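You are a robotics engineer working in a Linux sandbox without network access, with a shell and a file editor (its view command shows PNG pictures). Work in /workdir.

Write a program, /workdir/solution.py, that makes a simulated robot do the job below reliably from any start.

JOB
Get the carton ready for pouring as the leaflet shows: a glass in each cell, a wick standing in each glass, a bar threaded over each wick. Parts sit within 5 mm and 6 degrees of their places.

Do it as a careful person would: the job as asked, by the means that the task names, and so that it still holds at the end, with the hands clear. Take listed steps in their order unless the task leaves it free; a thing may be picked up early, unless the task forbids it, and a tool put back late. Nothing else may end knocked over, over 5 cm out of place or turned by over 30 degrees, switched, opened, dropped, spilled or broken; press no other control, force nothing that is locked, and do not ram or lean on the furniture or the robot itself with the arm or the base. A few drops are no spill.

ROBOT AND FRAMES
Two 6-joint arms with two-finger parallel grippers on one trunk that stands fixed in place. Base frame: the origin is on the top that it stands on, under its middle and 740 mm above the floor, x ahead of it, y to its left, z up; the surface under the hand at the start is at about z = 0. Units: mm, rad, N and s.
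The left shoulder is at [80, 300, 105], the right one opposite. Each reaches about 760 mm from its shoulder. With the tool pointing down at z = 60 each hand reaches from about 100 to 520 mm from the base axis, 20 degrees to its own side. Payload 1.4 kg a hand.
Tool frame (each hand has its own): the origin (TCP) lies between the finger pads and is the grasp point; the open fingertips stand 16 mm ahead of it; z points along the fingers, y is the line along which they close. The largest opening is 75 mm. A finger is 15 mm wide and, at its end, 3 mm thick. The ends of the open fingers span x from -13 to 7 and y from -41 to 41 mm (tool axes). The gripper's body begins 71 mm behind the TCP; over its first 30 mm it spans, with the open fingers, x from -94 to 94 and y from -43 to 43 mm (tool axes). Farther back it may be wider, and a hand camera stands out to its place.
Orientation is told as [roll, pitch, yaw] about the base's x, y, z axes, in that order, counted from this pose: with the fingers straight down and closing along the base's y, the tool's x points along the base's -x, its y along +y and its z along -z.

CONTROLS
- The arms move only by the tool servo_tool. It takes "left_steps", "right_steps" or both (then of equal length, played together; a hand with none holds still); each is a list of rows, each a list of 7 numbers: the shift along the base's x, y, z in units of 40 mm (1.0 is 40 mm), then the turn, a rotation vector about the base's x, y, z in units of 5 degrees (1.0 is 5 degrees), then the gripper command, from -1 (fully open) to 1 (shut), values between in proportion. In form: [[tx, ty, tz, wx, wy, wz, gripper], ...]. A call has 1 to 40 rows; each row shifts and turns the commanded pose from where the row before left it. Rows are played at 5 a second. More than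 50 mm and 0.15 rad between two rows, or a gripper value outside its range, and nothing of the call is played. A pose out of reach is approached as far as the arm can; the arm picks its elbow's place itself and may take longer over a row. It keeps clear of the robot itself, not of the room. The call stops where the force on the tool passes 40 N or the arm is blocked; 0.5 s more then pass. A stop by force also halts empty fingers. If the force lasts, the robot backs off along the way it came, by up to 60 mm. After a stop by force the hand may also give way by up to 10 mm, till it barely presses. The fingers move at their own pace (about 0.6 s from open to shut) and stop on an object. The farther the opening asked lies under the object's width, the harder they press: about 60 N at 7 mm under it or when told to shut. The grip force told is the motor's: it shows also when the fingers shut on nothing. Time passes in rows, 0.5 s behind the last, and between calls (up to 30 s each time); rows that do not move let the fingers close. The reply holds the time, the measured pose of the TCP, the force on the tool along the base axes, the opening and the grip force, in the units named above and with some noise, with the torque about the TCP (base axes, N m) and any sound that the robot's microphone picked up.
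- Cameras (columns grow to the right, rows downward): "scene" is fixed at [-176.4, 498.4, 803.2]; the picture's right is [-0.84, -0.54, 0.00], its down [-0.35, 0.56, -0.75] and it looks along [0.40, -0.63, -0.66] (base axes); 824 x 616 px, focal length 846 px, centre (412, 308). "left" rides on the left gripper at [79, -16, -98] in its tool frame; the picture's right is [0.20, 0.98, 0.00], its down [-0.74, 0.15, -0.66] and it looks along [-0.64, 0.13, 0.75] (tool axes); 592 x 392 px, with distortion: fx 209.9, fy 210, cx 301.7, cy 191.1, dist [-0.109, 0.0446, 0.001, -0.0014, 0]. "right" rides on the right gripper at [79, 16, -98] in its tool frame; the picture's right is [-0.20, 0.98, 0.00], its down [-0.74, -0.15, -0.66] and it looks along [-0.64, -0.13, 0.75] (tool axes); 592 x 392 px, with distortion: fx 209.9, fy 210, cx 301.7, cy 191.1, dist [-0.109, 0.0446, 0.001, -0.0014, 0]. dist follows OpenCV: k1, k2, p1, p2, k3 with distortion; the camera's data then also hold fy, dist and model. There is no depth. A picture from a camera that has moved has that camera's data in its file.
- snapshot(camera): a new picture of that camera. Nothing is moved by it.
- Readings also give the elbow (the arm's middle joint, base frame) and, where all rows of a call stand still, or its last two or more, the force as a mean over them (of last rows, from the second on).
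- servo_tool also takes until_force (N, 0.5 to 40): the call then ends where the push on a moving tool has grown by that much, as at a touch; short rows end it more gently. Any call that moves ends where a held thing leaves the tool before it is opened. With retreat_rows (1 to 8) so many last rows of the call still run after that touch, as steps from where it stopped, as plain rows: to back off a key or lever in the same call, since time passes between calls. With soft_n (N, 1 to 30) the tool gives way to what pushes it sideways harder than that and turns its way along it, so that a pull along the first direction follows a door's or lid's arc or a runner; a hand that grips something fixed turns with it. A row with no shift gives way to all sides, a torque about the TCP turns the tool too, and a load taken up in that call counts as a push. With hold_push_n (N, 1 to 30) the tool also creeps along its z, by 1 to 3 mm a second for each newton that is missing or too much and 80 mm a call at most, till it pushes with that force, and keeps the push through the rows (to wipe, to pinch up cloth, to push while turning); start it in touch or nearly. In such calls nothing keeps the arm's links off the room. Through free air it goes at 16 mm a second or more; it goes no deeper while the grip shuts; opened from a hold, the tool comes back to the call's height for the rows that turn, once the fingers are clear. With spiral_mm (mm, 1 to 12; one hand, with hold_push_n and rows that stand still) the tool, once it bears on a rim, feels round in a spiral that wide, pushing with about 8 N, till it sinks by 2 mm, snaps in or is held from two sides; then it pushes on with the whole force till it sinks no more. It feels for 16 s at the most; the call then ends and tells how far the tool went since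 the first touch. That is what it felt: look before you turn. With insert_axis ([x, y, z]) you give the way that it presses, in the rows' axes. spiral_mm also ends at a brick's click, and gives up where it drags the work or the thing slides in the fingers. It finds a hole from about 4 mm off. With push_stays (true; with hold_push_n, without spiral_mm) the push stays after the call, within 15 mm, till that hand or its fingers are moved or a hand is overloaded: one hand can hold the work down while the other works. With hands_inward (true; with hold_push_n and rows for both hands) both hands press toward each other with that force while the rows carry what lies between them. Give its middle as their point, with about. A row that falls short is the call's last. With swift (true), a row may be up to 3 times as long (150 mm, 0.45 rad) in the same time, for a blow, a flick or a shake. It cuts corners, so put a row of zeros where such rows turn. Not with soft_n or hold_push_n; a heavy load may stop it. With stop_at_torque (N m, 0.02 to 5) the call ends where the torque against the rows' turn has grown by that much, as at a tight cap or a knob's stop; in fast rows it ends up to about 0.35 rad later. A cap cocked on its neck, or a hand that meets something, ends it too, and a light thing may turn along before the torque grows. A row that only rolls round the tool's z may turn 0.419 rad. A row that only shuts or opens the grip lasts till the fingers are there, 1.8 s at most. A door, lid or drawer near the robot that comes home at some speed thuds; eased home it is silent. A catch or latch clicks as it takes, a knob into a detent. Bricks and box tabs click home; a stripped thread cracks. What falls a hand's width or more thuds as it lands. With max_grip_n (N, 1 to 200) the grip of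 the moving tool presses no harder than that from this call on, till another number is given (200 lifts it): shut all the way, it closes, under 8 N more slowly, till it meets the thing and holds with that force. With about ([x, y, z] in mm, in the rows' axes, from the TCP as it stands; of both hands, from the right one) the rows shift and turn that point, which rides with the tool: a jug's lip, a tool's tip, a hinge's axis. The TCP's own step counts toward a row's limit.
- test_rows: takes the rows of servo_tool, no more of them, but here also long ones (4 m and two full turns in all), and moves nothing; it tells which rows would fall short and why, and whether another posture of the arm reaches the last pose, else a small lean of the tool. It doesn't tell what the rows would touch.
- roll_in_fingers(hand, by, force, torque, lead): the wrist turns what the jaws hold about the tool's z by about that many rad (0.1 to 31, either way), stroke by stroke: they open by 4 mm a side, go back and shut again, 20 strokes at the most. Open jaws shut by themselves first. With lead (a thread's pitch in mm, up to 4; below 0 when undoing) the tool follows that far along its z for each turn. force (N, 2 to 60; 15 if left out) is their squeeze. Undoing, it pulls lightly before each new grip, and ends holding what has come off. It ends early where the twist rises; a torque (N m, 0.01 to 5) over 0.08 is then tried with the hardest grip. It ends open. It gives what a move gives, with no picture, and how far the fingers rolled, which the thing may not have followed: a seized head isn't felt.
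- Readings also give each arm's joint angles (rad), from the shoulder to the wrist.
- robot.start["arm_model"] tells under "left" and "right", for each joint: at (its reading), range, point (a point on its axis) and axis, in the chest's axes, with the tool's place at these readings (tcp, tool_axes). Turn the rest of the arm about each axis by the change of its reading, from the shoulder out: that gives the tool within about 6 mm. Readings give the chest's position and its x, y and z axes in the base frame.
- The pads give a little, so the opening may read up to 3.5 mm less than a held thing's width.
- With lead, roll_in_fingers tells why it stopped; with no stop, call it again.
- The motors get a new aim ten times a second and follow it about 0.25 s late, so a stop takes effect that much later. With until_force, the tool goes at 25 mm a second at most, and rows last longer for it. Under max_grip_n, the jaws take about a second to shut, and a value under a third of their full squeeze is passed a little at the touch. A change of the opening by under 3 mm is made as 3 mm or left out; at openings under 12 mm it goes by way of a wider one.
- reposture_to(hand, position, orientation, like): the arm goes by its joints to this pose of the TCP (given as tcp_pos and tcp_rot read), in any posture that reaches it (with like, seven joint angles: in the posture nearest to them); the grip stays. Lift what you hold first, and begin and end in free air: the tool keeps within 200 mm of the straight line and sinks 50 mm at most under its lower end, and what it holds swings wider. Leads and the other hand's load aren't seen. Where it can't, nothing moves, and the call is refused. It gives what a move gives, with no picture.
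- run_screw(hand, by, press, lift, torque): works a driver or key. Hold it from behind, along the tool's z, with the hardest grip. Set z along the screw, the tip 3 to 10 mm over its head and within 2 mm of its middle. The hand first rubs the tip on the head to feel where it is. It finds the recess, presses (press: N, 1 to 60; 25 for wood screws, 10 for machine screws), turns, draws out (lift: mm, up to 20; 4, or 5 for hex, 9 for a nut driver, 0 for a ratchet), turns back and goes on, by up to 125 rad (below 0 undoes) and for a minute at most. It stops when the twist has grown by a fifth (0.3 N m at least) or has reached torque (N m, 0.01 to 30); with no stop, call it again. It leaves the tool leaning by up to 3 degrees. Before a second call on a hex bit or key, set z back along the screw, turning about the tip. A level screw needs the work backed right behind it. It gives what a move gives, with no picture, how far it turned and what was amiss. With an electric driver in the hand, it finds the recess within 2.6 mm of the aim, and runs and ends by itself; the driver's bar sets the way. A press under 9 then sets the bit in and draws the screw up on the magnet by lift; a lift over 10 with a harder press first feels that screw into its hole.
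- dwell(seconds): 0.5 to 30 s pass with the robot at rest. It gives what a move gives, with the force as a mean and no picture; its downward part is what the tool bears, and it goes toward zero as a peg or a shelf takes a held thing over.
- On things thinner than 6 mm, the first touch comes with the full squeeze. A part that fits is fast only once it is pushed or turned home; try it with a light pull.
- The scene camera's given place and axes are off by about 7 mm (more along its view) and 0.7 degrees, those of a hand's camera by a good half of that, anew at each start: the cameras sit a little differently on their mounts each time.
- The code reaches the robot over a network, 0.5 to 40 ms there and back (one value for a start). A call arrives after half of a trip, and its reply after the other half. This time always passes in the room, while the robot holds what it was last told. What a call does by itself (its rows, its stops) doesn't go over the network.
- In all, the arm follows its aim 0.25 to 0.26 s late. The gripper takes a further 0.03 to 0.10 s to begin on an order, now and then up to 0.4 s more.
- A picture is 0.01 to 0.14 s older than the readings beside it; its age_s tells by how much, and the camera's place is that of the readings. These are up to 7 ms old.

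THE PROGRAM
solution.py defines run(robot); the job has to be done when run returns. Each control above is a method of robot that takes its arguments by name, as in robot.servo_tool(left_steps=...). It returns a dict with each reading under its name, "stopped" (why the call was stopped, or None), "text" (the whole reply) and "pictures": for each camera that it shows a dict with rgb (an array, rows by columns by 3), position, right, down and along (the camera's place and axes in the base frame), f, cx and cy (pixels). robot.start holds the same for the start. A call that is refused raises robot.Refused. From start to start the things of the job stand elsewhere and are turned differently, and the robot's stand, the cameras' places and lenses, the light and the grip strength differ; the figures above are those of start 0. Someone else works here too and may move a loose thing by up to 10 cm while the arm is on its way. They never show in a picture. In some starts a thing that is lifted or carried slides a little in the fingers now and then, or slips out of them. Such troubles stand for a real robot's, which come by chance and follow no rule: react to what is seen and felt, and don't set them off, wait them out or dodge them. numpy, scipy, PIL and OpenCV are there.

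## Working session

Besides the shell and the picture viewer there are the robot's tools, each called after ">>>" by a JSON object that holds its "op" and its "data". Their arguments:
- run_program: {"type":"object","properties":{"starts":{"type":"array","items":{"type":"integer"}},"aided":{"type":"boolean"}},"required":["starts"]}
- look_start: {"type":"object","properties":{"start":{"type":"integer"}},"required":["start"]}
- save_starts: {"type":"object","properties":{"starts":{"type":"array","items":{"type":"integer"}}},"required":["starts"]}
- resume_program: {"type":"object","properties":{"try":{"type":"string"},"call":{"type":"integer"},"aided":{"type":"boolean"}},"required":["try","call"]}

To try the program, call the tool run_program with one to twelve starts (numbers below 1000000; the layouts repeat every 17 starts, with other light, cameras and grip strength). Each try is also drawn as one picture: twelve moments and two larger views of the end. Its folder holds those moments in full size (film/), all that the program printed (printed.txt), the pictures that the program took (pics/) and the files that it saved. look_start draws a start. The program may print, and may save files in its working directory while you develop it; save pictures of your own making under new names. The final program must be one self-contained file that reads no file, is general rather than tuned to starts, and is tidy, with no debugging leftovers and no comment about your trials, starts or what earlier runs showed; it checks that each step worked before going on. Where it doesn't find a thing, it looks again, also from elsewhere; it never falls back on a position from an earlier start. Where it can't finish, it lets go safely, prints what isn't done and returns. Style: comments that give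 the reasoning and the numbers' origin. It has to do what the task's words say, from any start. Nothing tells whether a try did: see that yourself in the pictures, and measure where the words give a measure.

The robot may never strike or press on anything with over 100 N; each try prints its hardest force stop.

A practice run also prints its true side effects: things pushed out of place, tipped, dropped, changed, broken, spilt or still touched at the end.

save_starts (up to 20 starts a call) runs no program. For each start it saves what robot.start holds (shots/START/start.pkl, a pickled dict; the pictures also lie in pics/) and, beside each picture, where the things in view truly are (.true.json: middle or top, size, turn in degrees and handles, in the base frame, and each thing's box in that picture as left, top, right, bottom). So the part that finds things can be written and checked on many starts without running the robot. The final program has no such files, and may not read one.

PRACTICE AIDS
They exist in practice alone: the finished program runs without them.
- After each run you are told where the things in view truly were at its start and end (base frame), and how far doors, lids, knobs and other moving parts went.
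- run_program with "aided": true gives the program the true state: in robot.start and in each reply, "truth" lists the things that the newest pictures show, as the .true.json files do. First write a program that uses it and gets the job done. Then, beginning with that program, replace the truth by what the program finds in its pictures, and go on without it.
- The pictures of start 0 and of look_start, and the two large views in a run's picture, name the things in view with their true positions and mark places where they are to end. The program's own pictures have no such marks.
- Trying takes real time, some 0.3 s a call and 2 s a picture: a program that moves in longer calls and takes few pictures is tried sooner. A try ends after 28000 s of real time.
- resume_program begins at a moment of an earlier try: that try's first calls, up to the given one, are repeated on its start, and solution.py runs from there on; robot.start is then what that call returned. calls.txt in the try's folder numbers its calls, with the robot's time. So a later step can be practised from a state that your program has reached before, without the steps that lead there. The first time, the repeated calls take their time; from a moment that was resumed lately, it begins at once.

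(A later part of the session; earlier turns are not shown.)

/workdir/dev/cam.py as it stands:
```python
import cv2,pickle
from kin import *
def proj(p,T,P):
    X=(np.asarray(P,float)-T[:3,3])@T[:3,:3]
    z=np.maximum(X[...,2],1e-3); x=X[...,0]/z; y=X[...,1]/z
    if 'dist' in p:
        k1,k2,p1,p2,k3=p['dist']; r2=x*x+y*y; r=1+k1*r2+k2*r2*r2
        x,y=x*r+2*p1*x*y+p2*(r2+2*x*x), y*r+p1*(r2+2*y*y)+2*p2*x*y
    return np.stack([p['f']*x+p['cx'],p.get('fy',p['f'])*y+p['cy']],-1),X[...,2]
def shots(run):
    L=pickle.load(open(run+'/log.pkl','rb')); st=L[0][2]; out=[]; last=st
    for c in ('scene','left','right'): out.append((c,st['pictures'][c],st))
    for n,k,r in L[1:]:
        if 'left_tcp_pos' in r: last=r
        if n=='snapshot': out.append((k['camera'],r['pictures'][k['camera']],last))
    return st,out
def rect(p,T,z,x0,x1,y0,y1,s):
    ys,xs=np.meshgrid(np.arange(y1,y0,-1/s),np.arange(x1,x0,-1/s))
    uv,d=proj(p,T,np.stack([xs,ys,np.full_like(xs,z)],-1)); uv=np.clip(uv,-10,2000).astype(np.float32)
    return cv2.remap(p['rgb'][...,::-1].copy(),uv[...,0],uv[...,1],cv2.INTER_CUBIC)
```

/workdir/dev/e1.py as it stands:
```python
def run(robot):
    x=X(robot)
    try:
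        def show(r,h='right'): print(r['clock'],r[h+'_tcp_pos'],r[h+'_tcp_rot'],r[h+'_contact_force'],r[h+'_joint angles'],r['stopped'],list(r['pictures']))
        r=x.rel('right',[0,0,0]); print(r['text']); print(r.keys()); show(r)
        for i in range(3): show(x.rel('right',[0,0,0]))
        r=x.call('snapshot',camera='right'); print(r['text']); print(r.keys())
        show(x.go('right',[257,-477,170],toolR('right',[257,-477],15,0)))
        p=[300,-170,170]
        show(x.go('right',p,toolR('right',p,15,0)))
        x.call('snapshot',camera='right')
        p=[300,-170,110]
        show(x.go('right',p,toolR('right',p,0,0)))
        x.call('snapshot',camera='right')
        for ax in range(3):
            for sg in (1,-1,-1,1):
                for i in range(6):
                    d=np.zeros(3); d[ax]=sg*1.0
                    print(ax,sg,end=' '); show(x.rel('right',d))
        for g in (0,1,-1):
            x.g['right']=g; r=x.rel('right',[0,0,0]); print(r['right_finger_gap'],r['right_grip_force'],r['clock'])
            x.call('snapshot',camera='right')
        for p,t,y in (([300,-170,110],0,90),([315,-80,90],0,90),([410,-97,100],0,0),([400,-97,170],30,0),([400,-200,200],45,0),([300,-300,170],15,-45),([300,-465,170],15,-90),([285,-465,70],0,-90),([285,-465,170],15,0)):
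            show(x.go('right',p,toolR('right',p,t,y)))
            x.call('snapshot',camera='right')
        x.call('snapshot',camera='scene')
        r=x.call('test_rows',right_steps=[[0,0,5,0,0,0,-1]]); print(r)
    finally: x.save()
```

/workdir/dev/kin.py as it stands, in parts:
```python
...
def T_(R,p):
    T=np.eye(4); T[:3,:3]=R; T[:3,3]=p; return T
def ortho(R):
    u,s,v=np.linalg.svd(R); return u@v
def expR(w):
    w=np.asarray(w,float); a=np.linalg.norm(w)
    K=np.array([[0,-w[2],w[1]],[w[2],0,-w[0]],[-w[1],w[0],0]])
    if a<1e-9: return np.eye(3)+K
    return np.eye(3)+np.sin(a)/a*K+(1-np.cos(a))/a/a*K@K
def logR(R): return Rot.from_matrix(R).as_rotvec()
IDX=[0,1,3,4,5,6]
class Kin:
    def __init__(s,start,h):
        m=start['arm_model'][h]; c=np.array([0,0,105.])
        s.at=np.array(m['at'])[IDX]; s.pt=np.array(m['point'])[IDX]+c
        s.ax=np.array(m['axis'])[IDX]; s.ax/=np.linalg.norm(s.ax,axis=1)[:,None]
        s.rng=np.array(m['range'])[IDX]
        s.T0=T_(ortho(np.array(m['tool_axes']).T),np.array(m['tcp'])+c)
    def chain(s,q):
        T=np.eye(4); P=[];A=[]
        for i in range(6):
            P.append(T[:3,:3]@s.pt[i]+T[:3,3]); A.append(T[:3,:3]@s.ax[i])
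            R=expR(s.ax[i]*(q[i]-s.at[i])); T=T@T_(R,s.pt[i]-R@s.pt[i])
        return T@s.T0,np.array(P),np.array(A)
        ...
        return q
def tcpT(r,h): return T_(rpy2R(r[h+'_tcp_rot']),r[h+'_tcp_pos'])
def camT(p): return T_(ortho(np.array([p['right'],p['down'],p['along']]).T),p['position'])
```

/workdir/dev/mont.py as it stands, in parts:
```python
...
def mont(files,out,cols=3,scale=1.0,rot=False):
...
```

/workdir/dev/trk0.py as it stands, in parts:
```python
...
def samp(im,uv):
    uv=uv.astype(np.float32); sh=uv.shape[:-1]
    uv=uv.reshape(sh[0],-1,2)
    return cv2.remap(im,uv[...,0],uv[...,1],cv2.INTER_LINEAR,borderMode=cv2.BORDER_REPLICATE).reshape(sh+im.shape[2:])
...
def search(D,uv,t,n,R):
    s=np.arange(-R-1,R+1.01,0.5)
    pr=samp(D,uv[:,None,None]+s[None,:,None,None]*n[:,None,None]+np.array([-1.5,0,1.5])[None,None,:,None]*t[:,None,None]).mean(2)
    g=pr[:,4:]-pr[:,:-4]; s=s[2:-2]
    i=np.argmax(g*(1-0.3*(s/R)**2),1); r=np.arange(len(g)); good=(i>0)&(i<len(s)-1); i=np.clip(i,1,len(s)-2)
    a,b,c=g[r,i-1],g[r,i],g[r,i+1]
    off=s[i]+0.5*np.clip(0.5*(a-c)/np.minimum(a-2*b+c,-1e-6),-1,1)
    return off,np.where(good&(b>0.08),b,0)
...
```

```bash
cd /workdir; cat >> dev/kin.py <<'EOF'
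def readq(K,r,h):
    q0=np.array(r[h+'_joint angles'])[IDX]; T,P,A=K.chain(q0); Tr=tcpT(r,h)
    el=P[2]+A[2]*((np.array(r[h+'_elbow'])-P[2])@A[2])
    Je=np.cross(A,el-P).T; Je[:,2:]=0
    J=np.vstack([np.eye(6)/6e-4,np.cross(A,T[:3,3]-P).T/0.1,A.T/8e-4,Je/0.2])
    e=np.r_[np.zeros(6),(Tr[:3,3]-T[:3,3])/0.1,logR(Tr[:3,:3]@T[:3,:3].T)/8e-4,(np.array(r[h+'_elbow'])-el)/0.2]
    return q0+np.linalg.lstsq(J,e,rcond=None)[0]
EOF
cat > dev/an2.py <<'EOF'
import sys,pickle; sys.path.insert(0,'dev')
from kin import *
np.set_printoptions(precision=1,suppress=True,linewidth=200,formatter={'float':lambda x:'%5.1f'%x})
L=pickle.load(open(sys.argv[1],'rb')); st=L[0][2]; h='right'
K=Kin(st,h); qp=None
for (n0,k0,r),(n,k,_) in zip(L,L[1:]):
    if n=='tag':
        q=readq(K,r,h)
        print(k['tag'].ljust(6),'cmd-q',(k['q']-q)*1e3,'dq',(q-qp)*1e3 if qp is not None else '')
        qp=q
EOF
python3 dev/an2.py runs/004_start0/log.pkl
```

```text
hold   cmd-q [  3.5  11.9 -20.1  14.4   3.1   7.1] dq 
hold   cmd-q [  3.1  12.2 -20.0  14.6   2.8   5.8] dq [  0.4  -0.3  -0.1  -0.3   0.4   1.3]
hold   cmd-q [  3.2  11.9 -19.5  14.5   2.7   5.8] dq [ -0.1   0.3  -0.5   0.1   0.0  -0.0]
hold   cmd-q [  3.0  12.0 -19.3  14.5   2.8   5.7] dq [  0.2  -0.1  -0.2   0.0  -0.1   0.1]
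step3  cmd-q [  4.9   9.5 -13.0  10.5   5.7   4.1] dq [  1.1   5.5  -3.4   7.0   0.1   4.6]
step3  cmd-q [  2.3  11.7  -8.6   7.7   5.2   6.0] dq [  5.5   0.9  -1.4   5.7   3.5   1.1]
step3  cmd-q [  5.5  12.8  -5.5  10.5   6.4   8.7] dq [ -0.1   1.8  -0.0   0.3   1.8   0.3]
step3  cmd-q [  8.2  14.1  -3.5  12.0   9.8   9.1] dq [  0.2   1.7   1.0   1.5  -0.4   2.6]
step3  cmd-q [  2.0  12.1  -0.5   9.9   5.7  10.3] dq [  9.3   5.0   0.1   5.1   7.1   1.8]
step3  cmd-q [  5.0  15.2   2.3  12.7   9.1   9.3] dq [  0.0  -0.0   0.1   0.1  -0.4   4.0]
step3  cmd-q [  7.5  14.4   6.1  12.6  11.6   9.1] dq [  0.5   3.8  -0.7   3.1   0.5   3.2]
step3  cmd-q [  2.1  12.4   8.8   8.9   6.8  10.8] dq [  8.4   5.0   0.3   6.7   7.8   1.3]
step3  cmd-q [  5.3  14.8  11.5  10.1  10.3   9.8] dq [ -0.2   0.6   0.3   1.8  -0.5   4.0]
step3  cmd-q [  7.2  14.6  11.6   9.5  12.2   9.4] dq [  1.1   3.3   2.9   3.6   1.1   3.4]
step3  cmd-q [  5.0  15.4  11.6   9.3   7.3   7.0] dq [  5.2   2.2   3.0   3.2   7.9   5.4]
step3  cmd-q [  8.0  13.0  13.7   9.1   9.5   8.1] dq [  0.1   5.4   0.9   3.2   0.8   1.9]
step3  cmd-q [  8.6  13.0  12.1   9.7  13.2  11.3] dq [  2.4   3.0   4.6   2.4  -0.8  -0.2]
step3  cmd-q [  7.5  13.9  11.4  11.2   7.9   8.9] dq [  4.0   2.0   3.7   1.5   8.3   5.4]
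step3  cmd-q [  8.3  15.5  11.0  12.0   9.6  10.4] dq [  2.2   1.4   3.5   2.2   1.4   1.5]
step3  cmd-q [  9.0  14.6  12.7  13.2  12.4  13.5] dq [  2.3   3.9   1.2   1.8   0.2  -0.1]
step3  cmd-q [  4.0  16.4   5.9  13.2   8.2   7.3] dq [  8.1   1.2   9.8   3.1   7.2   9.2]
step3  cmd-q [  3.1  15.8   7.3  11.0   6.4   9.2] dq [  3.9   3.6   1.6   5.1   4.8   1.1]
step3  cmd-q [  6.4  12.6   8.7   8.2   9.4   8.7] dq [ -0.4   6.2   1.6   5.8   0.0   3.4]
step3  cmd-q [  4.1  16.4   6.4  11.6   8.7  11.2] dq [  5.3  -0.8   5.3  -0.4   3.7   0.6]
step3  cmd-q [ -0.1  13.9   9.4   9.5   6.6   3.7] dq [  7.2   5.5   0.0   5.1   5.1  10.4]
step3  cmd-q [  2.3  11.4  11.1   6.9   7.6   5.6] dq [  0.6   5.5   1.2   5.6   2.0   1.1]
step3  cmd-q [  5.9  13.8   8.5   9.5   9.3   9.4] dq [ -0.6   0.6   5.6   0.4   1.3  -0.8]
step3  cmd-q [  4.2  11.2  10.6   9.3   6.5  11.4] dq [  4.8   5.6   0.9   3.2   5.8   1.0]
step3  cmd-q [  2.8   8.2   7.8   5.1   3.6   8.2] dq [ -1.6   0.1  -0.2   1.2  -0.2   0.2]
step3  cmd-q [ -0.0   5.2   4.8   2.1   0.5   3.2] dq [ -0.1  -0.0   0.0   0.1   0.1   1.9]
step3  cmd-q [ -2.3   2.4   1.4   0.1  -2.0   2.5] dq [ -0.8  -0.2   0.4  -1.0  -0.5  -2.2]
step3  cmd-q [ -3.2  -0.5  -1.4  -2.8  -4.6  -1.2] dq [ -2.0  -0.2  -0.2  -0.1  -0.4   0.7]
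step3  cmd-q [ -2.7  -3.5  -4.3  -5.5  -5.8  -4.0] dq [ -3.5   0.1  -0.1  -0.3  -1.8  -0.1]
step3  cmd-q [ -3.2  -7.0  -6.8  -8.7  -7.9  -5.4] dq [ -2.6   0.5  -0.6   0.1  -1.0  -1.7]
step3  cmd-q [ -3.5  -9.9  -9.2 -11.4  -8.8  -8.5] dq [ -2.7  -0.1  -0.5  -0.3  -2.1   0.1]
step3  cmd-q [ -5.9 -11.7 -10.5 -10.4 -11.6  -9.6] dq [ -0.5  -1.2  -1.7  -4.0  -0.2  -1.9]
step3  cmd-q [ -6.0 -14.0 -14.7  -8.9 -10.8 -10.2] dq [ -2.9  -0.7   1.2  -4.5  -3.8  -2.4]
step3  cmd-q [ -5.6 -16.9 -17.0 -11.0  -7.7  -6.0] dq [ -3.4  -0.1  -0.6  -0.9  -6.1  -7.2]
step3  cmd-q [ -6.5 -18.6 -15.5 -11.7 -10.3  -9.6] dq [ -2.1  -1.3  -4.5  -2.4  -0.4   0.6]
step3  cmd-q [ -7.4 -21.7 -11.7 -14.3 -13.5 -12.0] dq [ -2.1   0.1  -6.8  -0.3   0.3  -0.6]
step3  cmd-q [ -2.2 -19.2 -15.2 -14.3  -9.5  -5.2] dq [ -8.2  -5.5   0.5  -3.0  -7.0  -9.8]
step3  cmd-q [ -5.2 -21.6 -15.3 -14.3 -12.7  -8.5] dq [  0.0  -0.6  -2.9  -3.0   0.3   0.3]
step3  cmd-q [ -2.8 -16.8 -14.4 -10.2  -6.3  -4.5] dq [ -5.5  -7.8  -3.9  -7.1  -9.5  -7.1]
step3  cmd-q [ -5.8 -14.7 -17.3 -12.6  -9.5  -7.3] dq [  0.0  -5.1  -0.1  -0.6   0.2  -0.1]
step3  cmd-q [ -6.8 -17.8 -12.6 -15.1 -12.9 -10.5] dq [ -2.0   0.1  -7.7  -0.5   0.4   0.2]
step3  cmd-q [ -7.0 -18.4 -14.9 -13.1 -14.1  -7.5] dq [ -2.8  -2.3  -0.7  -4.9  -1.7  -6.0]
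step3  cmd-q [ -6.0 -21.0 -12.1 -14.6 -10.4 -10.7] dq [ -4.0  -0.4  -5.8  -1.6  -6.8   0.1]
step3  cmd-q [ -5.7 -14.6 -14.9 -10.4 -13.1 -10.3] dq [ -3.3  -9.4  -0.2  -7.2  -0.3  -3.4]
step3  cmd-q [ -8.7 -17.2 -11.0 -13.4 -14.7 -11.8] dq [ -0.0  -0.4  -6.9  -0.0  -1.4  -1.5]
step3  cmd-q [ -3.0 -18.3 -15.2 -11.9  -6.6  -5.3] dq [ -8.6  -1.9   1.2  -4.5 -11.0  -9.5]
step3  cmd-q [ -6.1 -19.9 -15.8 -14.5  -9.4  -7.6] dq [  0.1  -1.4  -2.3  -0.3  -0.3  -0.7]
step3  cmd-q [ -5.8 -16.9 -17.4 -11.2 -11.2 -10.8] dq [ -3.3  -6.0  -1.4  -6.3  -1.2   0.2]
hold   cmd-q [ -5.4 -16.4 -15.4 -10.4  -9.6  -6.9] dq [ -0.4  -0.4  -2.1  -0.8  -1.6  -3.9]
hold   cmd-q [ -5.4 -16.3 -15.2 -10.5  -9.6  -6.9] dq [ -0.0  -0.1  -0.2   0.1  -0.0  -0.0]
hold   cmd-q [ -5.3 -16.3 -14.9 -10.5  -9.6  -6.9] dq [ -0.1  -0.0  -0.3  -0.0   0.0  -0.0]
ramp10 cmd-q [  9.0  13.1  10.2  12.0  10.6  12.7] dq [ 45.7  30.6  34.9  37.5  39.8  40.5]
hold   cmd-q [  7.2  13.1   9.6  11.8   8.8   9.6] dq [  1.8  -0.0   0.6   0.2   1.8   3.1]
hold   cmd-q [  7.2  13.0   9.4  11.9   8.8   9.6] dq [  0.0   0.1   0.1  -0.1   0.0   0.0]
ramp10 cmd-q [ -5.7 -18.9 -17.3  -8.1 -12.4 -14.1] dq [-47.1 -28.1 -33.3 -40.0 -38.8 -36.4]
hold   cmd-q [ -5.3 -18.3 -17.0  -6.6  -9.9 -10.8] dq [ -0.4  -0.7  -0.3  -1.4  -2.4  -3.2]
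hold   cmd-q [ -5.1 -18.7 -15.8  -6.9 -10.0 -10.7] dq [ -0.1   0.5  -1.1   0.3   0.1  -0.1]
ramp20 cmd-q [  3.9  13.1  12.4   9.1  10.7   6.5] dq [ 51.0  28.2  31.7  43.9  39.3  42.7]
hold   cmd-q [  3.9  13.1  12.5   7.4  10.7   6.1] dq [  0.1   0.0  -0.0   1.7   0.0   0.5]
hold   cmd-q [  3.8  13.3  11.8   7.6  10.7   6.0] dq [  0.1  -0.2   0.6  -0.2  -0.0   0.0]
ramp20 cmd-q [ -4.0 -20.9 -12.9 -17.3 -14.0  -6.6] dq [-52.2 -25.8 -35.3 -35.1 -35.3 -47.3]
hold   cmd-q [ -3.6 -20.8 -12.8 -17.3 -12.7  -4.5] dq [ -0.4  -0.1  -0.2   0.0  -1.3  -2.1]
hold   cmd-q [ -3.5 -21.0 -11.9 -17.5 -12.7  -4.4] dq [ -0.2   0.2  -0.9   0.2   0.1  -0.1]
ramp4  cmd-q [  4.0  10.9  11.8  12.6  10.2  14.2] dq [ 52.5  28.1  36.4  29.9  37.1  41.4]
hold   cmd-q [  4.0  10.9  11.6  11.0   7.3  11.2] dq [ -0.0  -0.1   0.2   1.6   2.9   3.0]
hold   cmd-q [  3.9  10.9  11.3  11.0   7.3  11.1] dq [  0.1   0.0   0.3   0.0  -0.0   0.0]
ramp4  cmd-q [ -3.2 -20.9 -11.7 -15.6 -14.5 -13.8] dq [-52.9 -28.2 -36.9 -33.4 -38.1 -35.0]
hold   cmd-q [ -3.5 -20.9 -11.0 -15.3 -12.6 -12.1] dq [  0.4  -0.0  -0.8  -0.3  -2.0  -1.8]
hold   cmd-q [ -3.4 -21.2  -9.7 -15.7 -12.6 -12.0] dq [ -0.1   0.4  -1.3   0.4   0.1  -0.1]
```

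```bash
cd /workdir; cat > dev/f1.py <<'EOF'
import sys; sys.path.insert(0,'dev')
from cam import *; from mont import mont
st,S=shots('runs/004_start2')
ims=[]
for h,p,r in S[3:]:
    print(h,r[h+'_finger_gap'],end=' | ')
    ims.append(p['rgb'][110:392,110:500,::-1])
mont(ims,'pics/a.png',4)
for s in (0,2,11):
    st=pickle.load(open(f'shots/{s}/start.pkl','rb'))
    for h in ('left','right'):
        K=Kin(st,h); print(np.round((np.linalg.inv(K.T0)@camT(st['pictures'][h]))[:3].ravel(),4).tolist())
EOF
python3 dev/f1.py
```

```text
left 75.1 | left 59.9 | left 45.1 | left 24.0 | left 0.0 | left 74.8 | right 75.1 | right 59.9 | right 45.1 | right 24.0 | right 0.0 | right 74.8 | [0.2045, -0.7386, -0.6424, 78.0525, 0.9789, 0.1542, 0.1343, -16.7943, -0.0001, -0.6563, 0.7545, -98.0226]
[-0.2011, -0.739, -0.643, 78.3357, 0.9796, -0.1518, -0.132, 15.848, -0.0001, -0.6564, 0.7544, -97.8206]
[0.2028, -0.7384, -0.6431, 78.0974, 0.9792, 0.1532, 0.1328, -16.3972, 0.0004, -0.6567, 0.7542, -98.2012]
[-0.2033, -0.7385, -0.6428, 78.0515, 0.9791, -0.1532, -0.1337, 16.4051, 0.0003, -0.6566, 0.7542, -97.7923]
[0.2019, -0.7389, -0.6428, 78.7663, 0.9794, 0.1516, 0.1333, -15.6154, -0.0011, -0.6565, 0.7543, -97.8356]
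[-0.2041, -0.7387, -0.6424, 78.6706, 0.979, -0.1545, -0.1333, 16.7839, -0.0008, -0.6561, 0.7547, -97.8393]
```

View /workdir/pics/a.png

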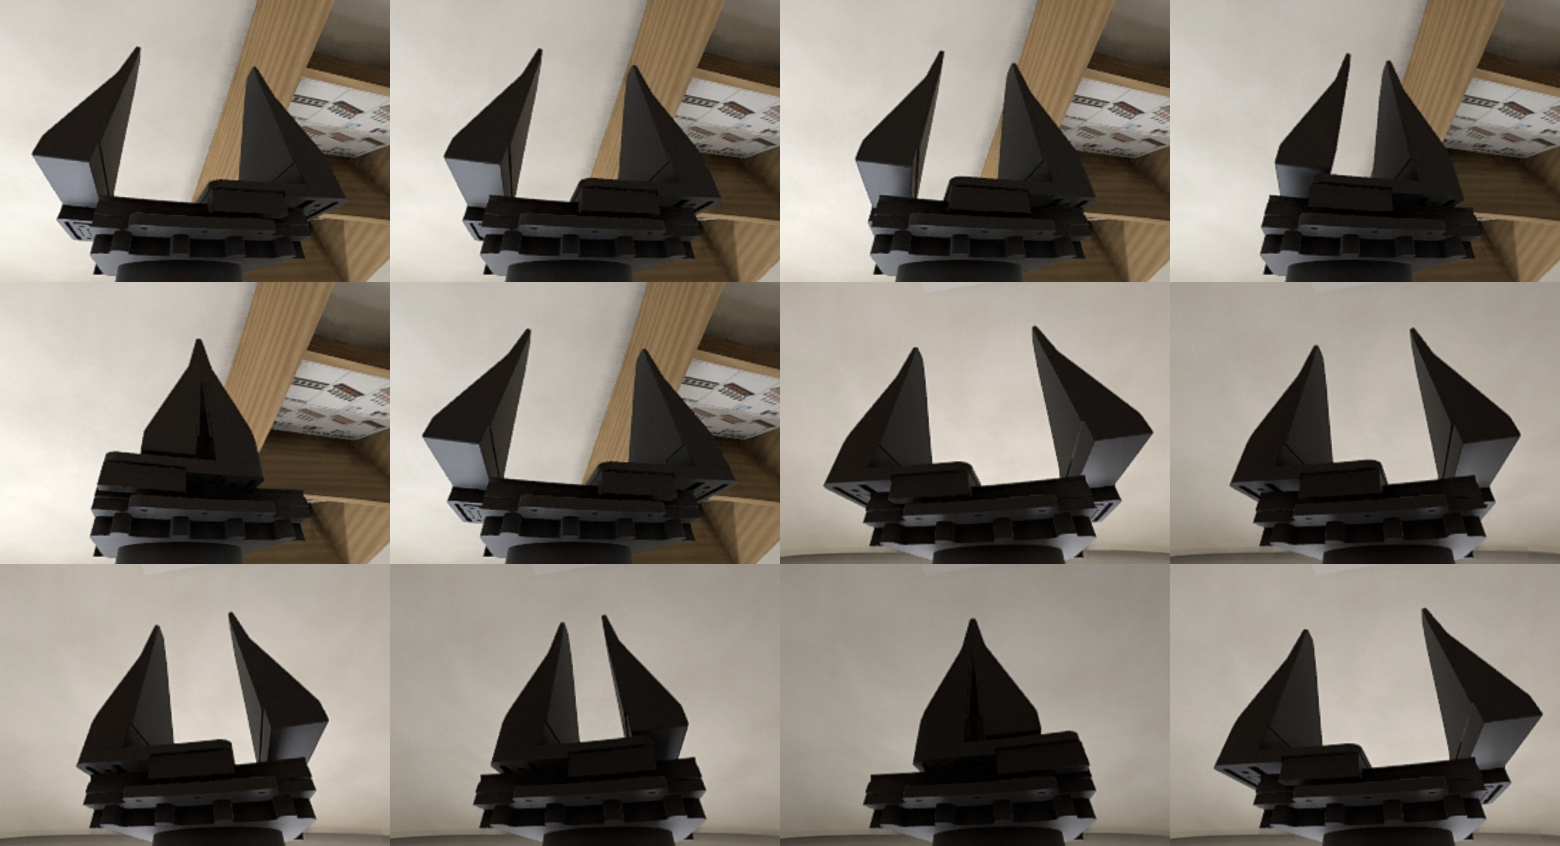

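```bash
cd /workdir; cat > dev/f2.py <<'EOF'
import sys; sys.path.insert(0,'dev')
from cam import *; from trk0 import samp
np.set_printoptions(precision=1,suppress=True,linewidth=200,formatter={'float':lambda x:'%6.1f'%x})
def mount(h):
    s=1 if h=='right' else -1
    return T_(ortho(np.array([[-0.2023*s,0.9793,0],[-0.7387,-0.1526*s,-0.6565],[-0.643,-0.1328*s,0.7544]]).T),[78.4,16.2*s,-97.9])
for run,dm,dr in (('runs/004_start2',[0.3,-2.1,1.1],[-7.1,-.1,.3]),('runs/004_start0',[-2.2,-.9,.2],[-6.6,-5.7,1.5]),('runs/004_start11',[-1.5,6.5,-.2],[0,-3.9,-2])):
    st,S=shots(run); V=[(p,r['right_finger_gap']) for h,p,r in S[3:] if h=='right'][:5]
    M=mount('right'); M[:3,3]+=dm; M[:3,:3]=expR(np.array(dr)/1e3)@M[:3,:3]; C=M[:3,3]
    print(run)
    us=np.arange(-1.2,1.0,.001); tip=None
    def edges(p,phi):
        P=C+100*np.stack([-np.sin(phi)+0*us,us,np.cos(phi)+0*us],1); uv=proj(p,M,P)[0]
        g=samp(p['rgb'].astype(np.float32).mean(2),uv[None])[0]; th=(np.percentile(g,70)+g.min())/2
        k=np.where((g[1:]<th)!=(g[:-1]<th))[0]; return us[k]
    for phi in np.radians(np.arange(28,45,.05)):
        if len(edges(V[0][0],phi))>=4: tip=phi; break
    print('tip angle',np.degrees(tip))
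    for dphi in (0.4,1,2,4,6,8,11,14,17,20,23,26):
        phi=tip+np.radians(dphi); E=[edges(p,phi) for p,g in V]; out=[]
        for j,(sg,idx) in enumerate(((-1,[0,1,2,3,4]),(-1,[0,1,2,3]),(1,[0,1,2]),(1,[0,1,2,3,4]))):
            try:
                u=[E[i][j] if len(E[i])==4 else E[i][{0:0,3:-1}[j]] for i in idx]; a,b=np.polyfit([sg*V[i][1]/2 for i in idx],u,1); rho=1/a
                out.append(np.array([C[0]-rho*np.sin(phi),sg*(b*rho+C[1]),C[2]+rho*np.cos(phi)]))
            except Exception as e: out.append(None)
        print('%4.1f'%dphi,*out)
EOF
python3 dev/f2.py
```

```text
runs/004_start2
tip angle 28.0
 0.4 [ 904.0  893.1 -1623.2] None None [-1130.3 1440.5 2139.2]
 1.0 [-45329.1 -48944.3 81821.0] None None [-1678.5 2022.0 3073.3]
 2.0 [-1454.6 -1520.0 2559.0] None None [-777.9  942.5 1386.9]
 4.0 [-1346.3 -1323.1 2183.7] None None [ 295.8 -224.8 -444.3]
 6.0 [   6.8    2.3    9.9] [   2.6    0.4   16.0] [   3.8    0.1   14.2] [   7.3    2.9    9.1]
 8.0 [   7.1    3.5    1.8] [  -3.1    0.5   15.8] [  -2.9    0.5   15.6] [   7.5    4.3    1.2]
11.0 [   7.2    5.2   -8.5] [  -9.8    0.6   12.4] [ -10.4    0.7   13.2] [   7.3    6.1   -8.6]
14.0 [   7.4    7.5  -17.6] [ -13.9    0.2    6.1] [ -14.2    0.4    6.4] [   7.7    8.4  -17.9]
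17.0 [   7.3   10.9  -25.4] [ -19.1    0.4    1.0] [ -18.6    0.5    0.5] [   7.4   11.8  -25.5]
20.0 [   7.3   13.8  -32.5] [ -24.7    1.0   -3.7] [ -22.6    0.6   -5.5] [   7.6   14.7  -32.8]
23.0 [   7.0   16.6  -38.8] [ -28.2    0.9  -10.2] [ -28.2    1.1  -10.2] [   7.6   17.4  -39.2]
26.0 [   7.1   19.1  -44.8] [ -33.8    1.4  -15.0] [ -33.7    1.5  -15.2] [   7.7   19.8  -45.2]
runs/004_start0
tip angle 28.500000000000007
 0.4 [1388.5 1528.3 -2474.9] None None [-15598.3 20460.3 28296.5]
 1.0 [2456.0 2745.1 -4303.9] None None [1402.2 -1619.7 -2441.4]
 2.0 [ 558.9  535.4 -917.2] None None [-250.0  408.3  456.0]
 4.0 [   7.5    2.1   10.2] [   4.5    0.9   14.9] [   4.9    0.1   14.3] [   7.0    2.1   10.9]
 6.0 [   7.5    3.2    2.2] [  -1.3    1.0   15.1] [  -0.3   -0.2   13.7] [   7.1    3.5    2.8]
 8.0 [   7.4    4.6   -4.7] [  -6.4    0.9   14.0] [  -8.0    0.3   16.1] [   6.9    4.7   -4.1]
11.0 [   7.5    6.3  -14.3] [ -10.8    0.6    7.8] [ -10.5   -0.1    7.5] [   7.0    6.5  -13.7]
14.0 [   8.0    9.3  -23.2] [ -15.1    0.5    2.0] [ -16.8    0.1    3.8] [   7.1    9.8  -22.3]
17.0 [   7.9   12.5  -30.6] [ -20.8    1.1   -2.4] [ -21.1    0.2   -2.1] [   7.3   12.8  -30.0]
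20.0 [   7.8   15.3  -37.2] [ -26.1    1.6   -7.2] [ -25.9    0.6   -7.3] [   7.2   15.7  -36.6]
23.0 [   8.0   17.7  -43.4] [ -30.0    1.6  -13.2] [ -32.5    1.1  -11.2] [   7.3   18.3  -42.9]
26.0 [   7.9   20.0  -49.0] [ -34.7    1.9  -18.6] [ -35.8    1.3  -17.8] [   7.2   20.7  -48.5]
runs/004_start11
tip angle 28.0
 0.4 [-1528.5 -148.4 2871.0] None None [ 304.4 -203.1 -518.8]
 1.0 [5864.1 1671.1 -10538.5] None None [17136.6 -19203.5 -30874.5]
 2.0 [ 598.9  269.3 -1002.3] None None [-5824.2 6816.8 10122.8]
 4.0 [-3119.5 -1856.3 5017.2] None None [3972.0 -4187.5 -6331.6]
 6.0 [   6.2    3.2    6.6] [   0.2    0.8   15.6] [   2.0   -0.1   12.9] [   6.9    3.5    5.7]
 8.0 [   6.4    4.3   -1.0] [  -5.2    0.5   14.8] [  -4.0    0.1   13.2] [   6.9    4.9   -1.8]
11.0 [   6.8    5.7  -11.6] [ -10.8    0.7   10.3] [ -10.5    0.2    9.8] [   6.9    6.7  -11.6]
14.0 [   6.9    8.7  -20.3] [ -15.3    0.4    4.3] [ -16.0    0.3    5.1] [   7.5    9.5  -21.0]
17.0 [   6.7   12.0  -27.9] [ -20.7    0.8   -0.5] [ -19.5    0.5   -1.7] [   7.7   12.7  -28.9]
20.0 [   6.5   15.1  -34.7] [ -24.7    0.7   -6.6] [ -25.4    0.9   -6.0] [   7.5   15.7  -35.6]
23.0 [   6.6   17.7  -41.1] [ -30.8    1.5  -10.9] [ -32.0    1.3   -9.9] [   7.6   18.4  -42.0]
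26.0 [   6.4   20.2  -46.9] [ -33.2    0.8  -18.1] [ -36.5    1.7  -15.7] [   7.6   20.8  -47.7]
```

```bash
mkdir -p /workdir/src && cd /workdir && cat > src/10_base.py <<'EOF'
"""Gets the carton ready for pouring: four glasses, then four wicks, then four bars.

The arms read several millimetres and degrees off, while a bar's hole clears its wick by only
2 mm.  So the hand cameras do the measuring: every picture is located against the edges of the
work board and the carton, and these fixes keep an error model of each arm up to date.  Each part
is then measured where it lies, once more in the fingers, and again where it was put.

Lengths are in mm and angles in rad.  Places are told in the board's frame: the origin is on the
table under the board's middle, x points to the leaflet, y away from the rack of bars, z up.
"""

import itertools

import cv2
import numpy as np
from scipy.spatial.transform import Rotation

# ------------------------------------------------------------------------------------------------
# Geometry.  A frame is a 4 x 4 matrix; a step is a shift and a rotation vector in outer axes.
# All helpers also take stacks of them.
# ------------------------------------------------------------------------------------------------

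X, Y, Z = np.eye(3)


class Trouble(Exception):
    """A step did not work out; the text tells why."""


def turn(vector):
    vector = np.asarray(vector, float)
    return Rotation.from_rotvec(vector.reshape(-1, 3)).as_matrix().reshape(vector.shape + (3,))


def turn_vector(matrix):
    return Rotation.from_matrix(matrix.reshape(-1, 3, 3)).as_rotvec().reshape(matrix.shape[:-1])


def frame_of(rotation=np.eye(3), place=(0, 0, 0)):
    rotation, place = np.asarray(rotation, float), np.asarray(place, float)
    frame = np.zeros(np.broadcast_shapes(rotation.shape[:-2], place.shape[:-1]) + (4, 4))
    frame[..., :3, :3], frame[..., :3, 3], frame[..., 3, 3] = rotation, place, 1
    return frame


def axes_frame(axes, place):
    """The frame with these three rounded axes, made square again."""
    return frame_of(turn(turn_vector(np.array(axes, float).T)), place)


def spun(angle, place=(0, 0, 0)):
    return frame_of(turn(np.multiply.outer(angle, Z)), place)


def shifted(frame, shift):
    return frame_of(frame[..., :3, :3], frame[..., :3, 3] + shift)


def stepped(frame, step):
    return frame_of(turn(step[..., 3:]) @ frame[..., :3, :3], frame[..., :3, 3] + step[..., :3])


def step_between(start, end):
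    spin = turn_vector(end[..., :3, :3] @ np.swapaxes(start[..., :3, :3], -1, -2))
    return np.concatenate([end[..., :3, 3] - start[..., :3, 3], spin], -1)


def carried(frame, points):
    """Points given in a frame, told in the outer one."""
    return points @ np.swapaxes(frame[..., :3, :3], -1, -2) + frame[..., None, :3, 3]


def inverse(frame):
    return np.linalg.inv(frame)


def length(vectors):
    return np.linalg.norm(vectors, axis=-1)


def unit(vectors):
    return vectors / (length(vectors)[..., None] + 1e-12)


def grid(*ranges):
    return np.stack(np.meshgrid(*ranges, indexing="ij"), -1).reshape(-1, len(ranges)).astype(float)


def ring(radius, z, count):
    angle = np.arange(count) * 2 * np.pi / count
    return np.stack([radius * np.cos(angle), radius * np.sin(angle), z + 0 * angle], -1)


def tilt_of(frame):
    return np.arccos(np.clip(frame[..., 2, 2], -1, 1))


def heading_of(frame):
    return np.arctan2(frame[..., 1, 0], frame[..., 0, 0])


class Solid:
    """A box with these half sizes, or a cone (half height, lower and upper radius) along z."""

    def __init__(self, frame, size, cone=False):
        self.frame, self.size, self.cone = frame, np.array(size, float), cone

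    @classmethod
    def between(cls, low, high):
        return cls(frame_of(place=np.add(low, high) / 2), np.subtract(high, low) / 2)

    def distance(self, points):
        local = (points - self.frame[:3, 3]) @ self.frame[:3, :3]
        if self.cone:
            half, lower, upper = self.size
            radius = np.interp(local[..., 2], [-half, half], [lower, upper])
            beyond = np.stack([np.hypot(local[..., 0], local[..., 1]) - radius,
                               np.abs(local[..., 2]) - half], -1)
        else:
            beyond = np.abs(local) - self.size
        return length(np.maximum(beyond, 0)) + np.minimum(beyond.max(-1), 0)

    def hides(self, eye, points):
        """Which of the points lie behind this solid (a cone counts as a cylinder)."""
        start = (eye - self.frame[:3, 3]) @ self.frame[:3, :3]
        ray = (points - eye) @ self.frame[:3, :3] + 1e-9
        if self.cone:
            half, radius = self.size[0], self.size[1:].max()
            flat = (ray[..., :2] ** 2).sum(-1)
            middle = -(ray[..., :2] @ start[:2]) / flat
            spread = np.sqrt(np.maximum(middle ** 2 - (start[:2] @ start[:2] - radius ** 2) / flat, 0))
            one = np.stack([middle - spread, (-half - start[2]) / ray[..., 2]], -1)
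            other = np.stack([middle + spread, (half - start[2]) / ray[..., 2]], -1)
        else:
            one, other = (-self.size - start) / ray, (self.size - start) / ray
        enters, leaves = np.minimum(one, other).max(-1), np.maximum(one, other).min(-1)
        return (enters < leaves) & (enters < 0.997) & (leaves > 0)


EOF
cat > src/20_view.py <<'EOF'
# ------------------------------------------------------------------------------------------------
# Pictures, and fitting known outlines to them
# ------------------------------------------------------------------------------------------------

class Edges:
    """Points on edges, with the edge's direction and the side on which the channel is higher.

    With ridge, the points lie on a thin line that is higher than both of its sides.
    """

    def __init__(self, points, along, high, channel="warm", ridge=False):
        self.points = np.asarray(points, float)
        self.along = np.broadcast_to(along, self.points.shape)
        self.high = np.broadcast_to(high, self.points.shape)
        self.channel, self.ridge = channel, ridge

    @classmethod
    def line(cls, start, end, high, spacing, trim=2.5, **kind):
        start, end = np.array(start, float), np.array(end, float)
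        span = length(end - start)
        places = np.linspace(trim, span - trim, max(2, int(span / spacing)))
        return cls(start + np.outer(places, unit(end - start)), unit(end - start), high, **kind)

    @classmethod
    def loop(cls, corners, inward, spacing, **kind):
        """A level polygon, given anticlockwise; inward is 1 if its inside is higher, else -1."""
        corners = np.array(corners, float)
        return cls.join([cls.line(a, b, inward * np.cross(Z, unit(b - a)), spacing, **kind)
                         for a, b in zip(corners, np.roll(corners, -1, 0))])

    @classmethod
    def join(cls, parts):
        return cls(*(np.concatenate([getattr(part, name) for part in parts])
                     for name in ("points", "along", "high")), parts[0].channel, parts[0].ridge)

    def placed(self, frame):
        rotation = frame[:3, :3].T
        return Edges(carried(frame, self.points), self.along @ rotation, self.high @ rotation,
                     self.channel, self.ridge)

    def only(self, keep):
        return Edges(self.points[keep], self.along[keep], self.high[keep], self.channel, self.ridge)


def rectangle(x0, x1, y0, y1, z):
    return [(x0, y0, z), (x1, y0, z), (x1, y1, z), (x0, y1, z)]


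class View:
    """One picture with its camera's frame; `covered` marks the pixels of the camera's own hand."""

    def __init__(self, picture, frame):
        self.rgb = np.asarray(picture["rgb"])
        self.focal = np.array([picture["f"], picture.get("fy", picture["f"])])
        self.centre = np.array([picture["cx"], picture["cy"]])
        self.distortion = np.asarray(picture.get("dist", np.zeros(5)), float)
        self.frame = frame
        self.covered = np.zeros(self.rgb.shape[:2], np.uint8)
        self.channels = {}

    @property
    def eye(self):
        return self.frame[:3, 3]

    def pixels(self, local):
        """Where points given in the camera's own axes appear; those behind it land far outside."""
        depth = np.maximum(local[..., 2], 1e-3)
        x, y = np.clip(local[..., 0] / depth, -4, 4), np.clip(local[..., 1] / depth, -4, 4)
        x = np.where(local[..., 2] < 10, 4, x)
        k1, k2, p1, p2, k3 = self.distortion
        r2 = x * x + y * y
        gain = 1 + r2 * (k1 + r2 * (k2 + r2 * k3))
        bent = [x * gain + 2 * p1 * x * y + p2 * (r2 + 2 * x * x),
                y * gain + p1 * (r2 + 2 * y * y) + 2 * p2 * x * y]
        return np.stack(bent, -1) * self.focal + self.centre

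    def project(self, points):
        return self.pixels((points - self.eye) @ self.frame[:3, :3])

    def sample(self, image, pixels):
        """Bilinear samples of an image, or of the channel with that name."""
        image = self.channels[image] if isinstance(image, str) else image
        count = pixels.size // 2
        # cv2.remap wants a map of under 32767 columns and rows.
        flat = np.zeros((count // 1024 + 1, 1024, 2), np.float32)
        flat.reshape(-1, 2)[:count] = pixels.reshape(-1, 2)
        values = cv2.remap(image, flat, None, cv2.INTER_LINEAR, borderMode=cv2.BORDER_REPLICATE)
        return values.reshape((-1,) + image.shape[2:])[:count].reshape(pixels.shape[:-1] + image.shape[2:])

    def shows(self, pixels, margin=3):
        height, width = self.covered.shape
        inside = ((pixels >= margin) & (pixels <= [width - 1 - margin, height - 1 - margin])).all(-1)
        return inside & (self.sample(self.covered, pixels) == 0)

    def cover(self, points, margin):
        """Marks the convex outline of these points, widened by so many pixels, as hidden."""
        pixels = np.clip(self.project(points), -2000, 2000)
        outline = cv2.convexHull(np.round(pixels).astype(np.int32))
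        cv2.fillConvexPoly(self.covered, outline, 1)
        if margin:
            cv2.polylines(self.covered, [outline], True, 1, 2 * margin)

    def balance(self, grey):
        """Makes the channels, with colours told as multiples of the board's dark grey.

        That takes out exposure and colour cast.  Edges are sought in linear light (gamma 2.2),
        in which the lens's blur does not shift them.
        """
        red, green, blue = np.moveaxis(self.rgb / np.asarray(grey, np.float32), -1, 0).astype(np.float32)
        total = red + green + blue + 0.3
        self.channels = {
            "warm": (red ** 2.2 - blue ** 2.2) / 2.2,
            "light": ((red + green + blue) / 3) ** 2.2 / 2.2,
            "grey": (red + green + blue) / 3,
            "wood": cv2.GaussianBlur(1.5 * (red - blue) / total, (0, 0), 0.8),
            "teal": cv2.GaussianBlur(1.5 * (green - red) / total, (0, 0), 0.8),
        }

    def measure(self, edges, reach, solids=()):
        """Seeks each visible edge point up to `reach` pixels to either side.

        Returns the points, how many pixels the edge moves per mm that they move, how many pixels
        off it was found, and a weight from 0 (no edge there) to 1.
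        """
        pixels = self.project(edges.points)
        seen = self.shows(pixels, 4)
        for solid in solids:
            seen &= ~solid.hides(self.eye, edges.points)
        edges, pixels = edges.only(seen), pixels[seen]
        slope = (self.project(edges.points[:, None] + 0.1 * np.eye(3)) - pixels[:, None]) / 0.1
        along = unit(np.einsum("ni,nij->nj", edges.along, slope))
        across = along[:, ::-1] * [-1, 1]
        across *= np.where(np.einsum("ni,nij,nj->n", edges.high, slope, across) < 0, -1, 1)[:, None]
        offsets = np.arange(-reach - 2, reach + 2.01, 0.5)
        spots = (pixels[:, None, None] + offsets[:, None, None] * across[:, None, None]
                 + np.array([-1.2, 0, 1.2])[:, None] * along[:, None, None])
        profile = self.sample(edges.channel, spots).mean(2)
        if edges.ridge:
            response = profile[:, 4:-4] - (profile[:, :-8] + profile[:, 8:]) / 2
        else:
            response = profile[:, 6:-2] - profile[:, 2:-6]
        offsets = offsets[4:-4]
        best = np.argmax(response * (1 - 0.3 * (offsets / reach) ** 2), 1)
        inner = np.clip(best, 1, len(offsets) - 2)
        before, peak, after = (response[np.arange(len(best)), inner + k] for k in (-1, 0, 1))
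        vertex = 0.5 * (before - after) / np.minimum(before - 2 * peak + after, -1e-6)
        # A bright side blooms by about 0.2 px.  The grain makes steps of up to 0.06.
        found = offsets[inner] + 0.5 * np.clip(vertex, -1, 1) + (0 if edges.ridge else 0.2)
        weight = np.clip((peak - 0.06) / 0.2, 0, 1) * (best == inner)
        return edges.points, np.einsum("nij,nj->ni", slope, across), found, weight


# Neighbouring edge points err alike (bevels, shading), so each counts as 0.6 px off, about three
# times their scatter.
EDGE_ERROR = 0.6


class Fit:
    """The frame that brings outlines and pictures together, kept near an expected frame.

    `observe(frame, reach)` gives a list of View.measure results; `spread` is the covariance of
    the step from the expected frame.  With camera, the frame is the viewer's and the edges stand
    still.  `share` is the part of the visible outline that was found in its place.
    """

    def __init__(self, observe, expected, spread, reaches, start=None, camera=False):
        self.frame = expected if start is None else start
        prior = np.linalg.inv(spread)
        for reach in reaches:
            points, slope, found, strength = map(np.concatenate, zip(*observe(self.frame, reach)))
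            effect = np.hstack([slope, np.cross(points - self.frame[:3, 3], slope)]) * (-1 if camera else 1)
            pull = prior @ step_between(self.frame, expected)
            step = np.zeros(6)
            for scale in np.maximum(reach / np.array([1, 1.7, 3, 5]), 0.6):
                weight = strength / (1 + ((found - effect @ step) / scale) ** 2) ** 2 / EDGE_ERROR ** 2
                self.information = effect.T @ (weight[:, None] * effect)
                step = np.linalg.solve(self.information + prior, effect.T @ (weight * found) + pull)
            self.frame = stepped(self.frame, step)
        rest = found - effect @ step
        self.count = int(((np.abs(rest) < 1) & (strength > 0.2)).sum())
        self.share = self.count / max(len(rest), 1)
        self.spread = np.linalg.inv(self.information + prior)
        # What the pictures say by themselves; the weak extra term keeps unseen directions still.
        weak = np.diag([1e-3] * 3 + [10] * 3)
        self.unbiased = stepped(self.frame, np.linalg.solve(self.information + weak, effect.T @ (weight * rest)))


def spread_of(shift, spin, rotation=np.eye(3)):
    """The covariance of a step with these standard deviations along and about the given axes."""
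    both = np.kron(np.eye(2), rotation)
    deviations = np.concatenate([np.broadcast_to(shift, 3), np.broadcast_to(spin, 3)])
    return both @ np.diag(deviations ** 2.0) @ both.T


def climb(score, spread, rounds=6, count=300):
    """The step that scores best, by drawing steps and narrowing in on the best tenth of them."""
    chance = np.random.default_rng(0)
    prior, middle = np.linalg.inv(spread), np.zeros(len(spread))
    for _ in range(rounds):
        steps = chance.multivariate_normal(middle, spread, count, method="cholesky")
        merit = score(steps) - 0.5 * np.einsum("ni,ij,nj->n", steps, prior, steps)
        best = steps[np.argsort(-merit)[:count // 10]]
        middle, spread = best.mean(0), np.cov(best.T) + 0.15 * spread
    return middle


EOF
cat > src/30_board.py <<'EOF'
# ------------------------------------------------------------------------------------------------
# The work board and what is fixed on it.  Sizes were measured in the hand cameras' pictures;
# outlines are those of the flat top faces, which bevels make up to 0.8 mm smaller.
# ------------------------------------------------------------------------------------------------

BOARD_TOP = 13.0
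MAT = np.array([155.1, 375.5])              # half sizes of the grey face; a 5 mm wooden rim follows
CELLS = [-93.0, -31.0, 31.0, 93.0]          # y of the 51 mm cells' middles
CELL_FLOOR = 16.0
CARTON_TOP = 46.0
RAIL_TOP = 25.0

TABLE = Solid.between((-900, -1200, -50), (900, 1200, 0))
BOARD = Solid.between((-160, -380, -50), (160, 380, BOARD_TOP))
CARTON = Solid.between((-29.2, -122.1, 0), (29.2, 122.1, CARTON_TOP - 0.5))
STOPS = [Solid.between((-40, -87, 0), (40, 87, 20)), Solid.between((-22, -135, 0), (22, 135, 26.5))]
RAILS = [Solid.between((-114, y - 3.2, 0), (114, y + 3.2, RAIL_TOP - 0.8)) for y in (-325.2, -265.2)]

BOLD_EDGES = Edges.join([Edges.loop(rectangle(-MAT[0], MAT[0], -MAT[1], MAT[1], BOARD_TOP), -1, 6),
                         Edges.loop(rectangle(-29.22, 29.22, -122.15, 122.15, CARTON_TOP), 1, 4)])
ALL_EDGES = Edges.join(
    [BOLD_EDGES]
    + [Edges.loop(rectangle(-25.8, 25.8, max(y - 26.35, -118.8), min(y + 26.35, 118.8), 45.8), -1, 5)
       for y in CELLS]
    + [Edges.loop(rectangle(-114.2, 114.2, y - 3.2, y + 3.2, 24.5), 1, 5) for y in (-325.2, -265.2)]
    + [Edges.line((40.1 * s, -85, 20.4), (40.1 * s, 85, 20.4), -s * X, 5) for s in (-1, 1)]
    + [Edges.line((-22, 135 * s, 26.85), (22, 135 * s, 26.85), -s * Y, 4) for s in (-1, 1)])


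def wood_pattern():
    """Points just inside and outside the board's and the carton's outline: 1 on wood, -1 on grey."""
    loops = [(rectangle(-149, 149, -369, 369, BOARD_TOP), 14, -1), (rectangle(-163, 163, -383, 383, 8), 14, 1),
             (rectangle(-22, 22, -116, 116, 44), 6, 1), (rectangle(-52, 52, -146, 146, 20), 8, -1),
             (rectangle(-100, 100, -325, -265, RAIL_TOP), 12, 1), (rectangle(-100, 100, 265, 325, RAIL_TOP), 12, -1)]
    points = [Edges.loop(corners, 1, spacing).points for corners, spacing, _ in loops]
    return np.concatenate(points), np.concatenate([np.full(len(p), loop[2]) for p, loop in zip(points, loops)])


PATTERN, PATTERN_SIGN = wood_pattern()


def board_grey(view):
    """The colour of the board's grey face in this view, or None if too little of it shows."""
    pixels = view.project(grid(np.linspace(-140, 140, 30), np.linspace(-360, 360, 70), [BOARD_TOP]))
    colours = view.sample(cv2.blur(view.rgb, (5, 5)), pixels[view.shows(pixels)]).astype(float)
    neutral = np.abs(colours[:, :2] - colours[:, 2:]).max(1, initial=0) < 0.1 * colours.sum(1)
    colours = colours[neutral & (colours.sum(1) > 90) & (colours.sum(1) < 400)]
    return np.median(colours, 0) if len(colours) > 40 else None


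def pattern_score(view, frames, blur):
    """How well the pattern of wood and grey fits if the camera had each of these frames."""
    # Wood reads 0.3 to 0.45 in its channel, the grey face 0.
    wood = cv2.GaussianBlur(np.clip(view.channels["wood"] / 0.28, 0, 1) - 0.5, (0, 0), blur)
    pixels = view.pixels(carried(inverse(frames), PATTERN))
    return (view.sample(wood, pixels) * view.shows(pixels)) @ PATTERN_SIGN


def locate_camera(view, spread, solids):
    """Fits the view's camera frame to the board's edges; `spread` tells how far off it may be."""
    expected = view.frame

    def observe(frame, reach):
        view.frame = frame
        # The closely spaced edges would be mistaken for each other in a wide search.
        return [view.measure(BOLD_EDGES if reach > 3 else ALL_EDGES, reach, [CARTON] + solids)]

    start, reaches = None, (4, 3, 2, 2)
    doubt = view.focal[0] * np.sqrt(np.trace(spread[:3, :3]) / view.eye[2] ** 2 + np.trace(spread[3:, 3:]))
    if doubt > 4:
        start = stepped(expected, climb(lambda steps: pattern_score(view, stepped(expected, steps), 2) / 2, spread))
        reaches = (8, 5) + reaches
    fit = Fit(observe, expected, spread, reaches, start, camera=True)
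    fit.good = fit.count >= 40 and fit.share > 0.55
    view.frame = fit.frame if fit.good else expected
    return fit


def find_board(picture):
    """The scene camera's view, located on the board, and the robot's base in the board's frame."""
    given = axes_frame([picture[name] for name in ("right", "down", "along")], picture["position"])
    view = View(picture, given)
    view.balance((70, 70, 70))
    # The board lies somewhere before the robot, with the rack on its right-hand side.
    places = grid(np.arange(200, 520, 14), np.arange(-400, 260, 14), np.radians(np.arange(-40, 41, 4)))
    boards = spun(places[:, 2], places * [1, 1, 0])
    scores = np.concatenate([pattern_score(view, inverse(part) @ given, 3) for part in np.array_split(boards, 20)])
    view.frame = inverse(boards[np.argmax(scores)]) @ given
    grey = board_grey(view)
    if grey is None:
        raise Trouble("the scene camera does not show the work board")
    view.balance(grey)
    # The board's doubt (12 mm, 2 degrees) swings the camera round it; its own is 7 mm, 0.7 degrees.
    swing = np.eye(6)
    swing[:3, 3:] = np.cross(np.eye(3), view.eye).T
    spread = swing @ spread_of((12, 12, 1), (0.002, 0.002, 0.035)) @ swing.T + spread_of(10, 0.012)
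    locate_camera(view, spread, [])
    board = given @ inverse(view.frame)
    # The board lies flat, so its middle is slid along the line of sight on to the table.
    sight = board[:3, 3] - given[:3, 3]
    return view, inverse(spun(heading_of(board), board[:3, 3] - sight * board[2, 3] / sight[2]))


EOF
cat > src/40_arm.py <<'EOF'
# ------------------------------------------------------------------------------------------------
# The arms
# ------------------------------------------------------------------------------------------------

JOINTS = [0, 1, 3, 4, 5, 6]                 # the third of the seven readings is no joint
WIDEST = 75.0
TOOL_DOWN = np.diag([-1.0, 1.0, -1.0])

# A finger is a triangular plate, triangulated from its own camera at several openings.  By the
# tool's z: the x of its back edge, and its thickness at its front edge, which is at x = 7.2.
FINGER_Z = [-60, -49, -37, -22.5, -14, -4.5, 4, 10, 15.7]
FINGER_BACK = [-85, -70, -56, -40, -32, -23.3, -15.3, -10, -5]
FINGER_THICKNESS = [25, 20.4, 15.5, 9.6, 6.6, 4.7, 3.3, 2.5, 2]
FINGER_FRONT = 7.2


def finger_points(gap, side, spacing=7.0, top=-60):
    points = []
    for z in np.arange(FINGER_Z[-1], top - 1, -spacing):
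        back, thickness = np.interp(z, FINGER_Z, FINGER_BACK), np.interp(z, FINGER_Z, FINGER_THICKNESS)
        across = np.linspace(back, FINGER_FRONT, 2 + int((FINGER_FRONT - back) / (2 * spacing)))
        points.append(grid(across, side * (gap / 2 + np.array([0, thickness])), [z]))
    return np.concatenate(points)


def finger_edges(gap):
    """The fingers' outline as their camera sees it: front outer edge, back inner edge and tip."""
    parts = []
    for side in (-1, 1):
        z = np.arange(-46, 11, 2.0)
        outer = np.stack([FINGER_FRONT + 0 * z, side * (gap / 2 + np.interp(z, FINGER_Z, FINGER_THICKNESS)), z], 1)
        z = np.arange(-15, 11, 1.2)
        inner = np.stack([np.interp(z, FINGER_Z, FINGER_BACK), side * (gap / 2 + np.interp(z, [-17, 4], [1.4, 0.4])), z], 1)
        tip = grid([5.2], side * (gap / 2 + np.linspace(0.9, 1.3, 6)), [15.2])
        parts += [Edges(outer, np.gradient(outer, axis=0), side * Y, "light"),
                  Edges(inner, np.gradient(inner, axis=0), -side * Y, "light"), Edges(tip, Y, X + Z, "light")]
    return Edges.join(parts)


# The error model of an arm: (name, expected values, standard deviations), as found by fitting it
# to some hundred located pictures.
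#   base     step of the whole arm, on top of the scene camera's idea of it
#   zero     offsets of the joints' readings
#   mount    step of the camera on the hand, in tool axes
#   sag      give of the joints per N m of weight
#   lean     play of the joints that the weight takes up
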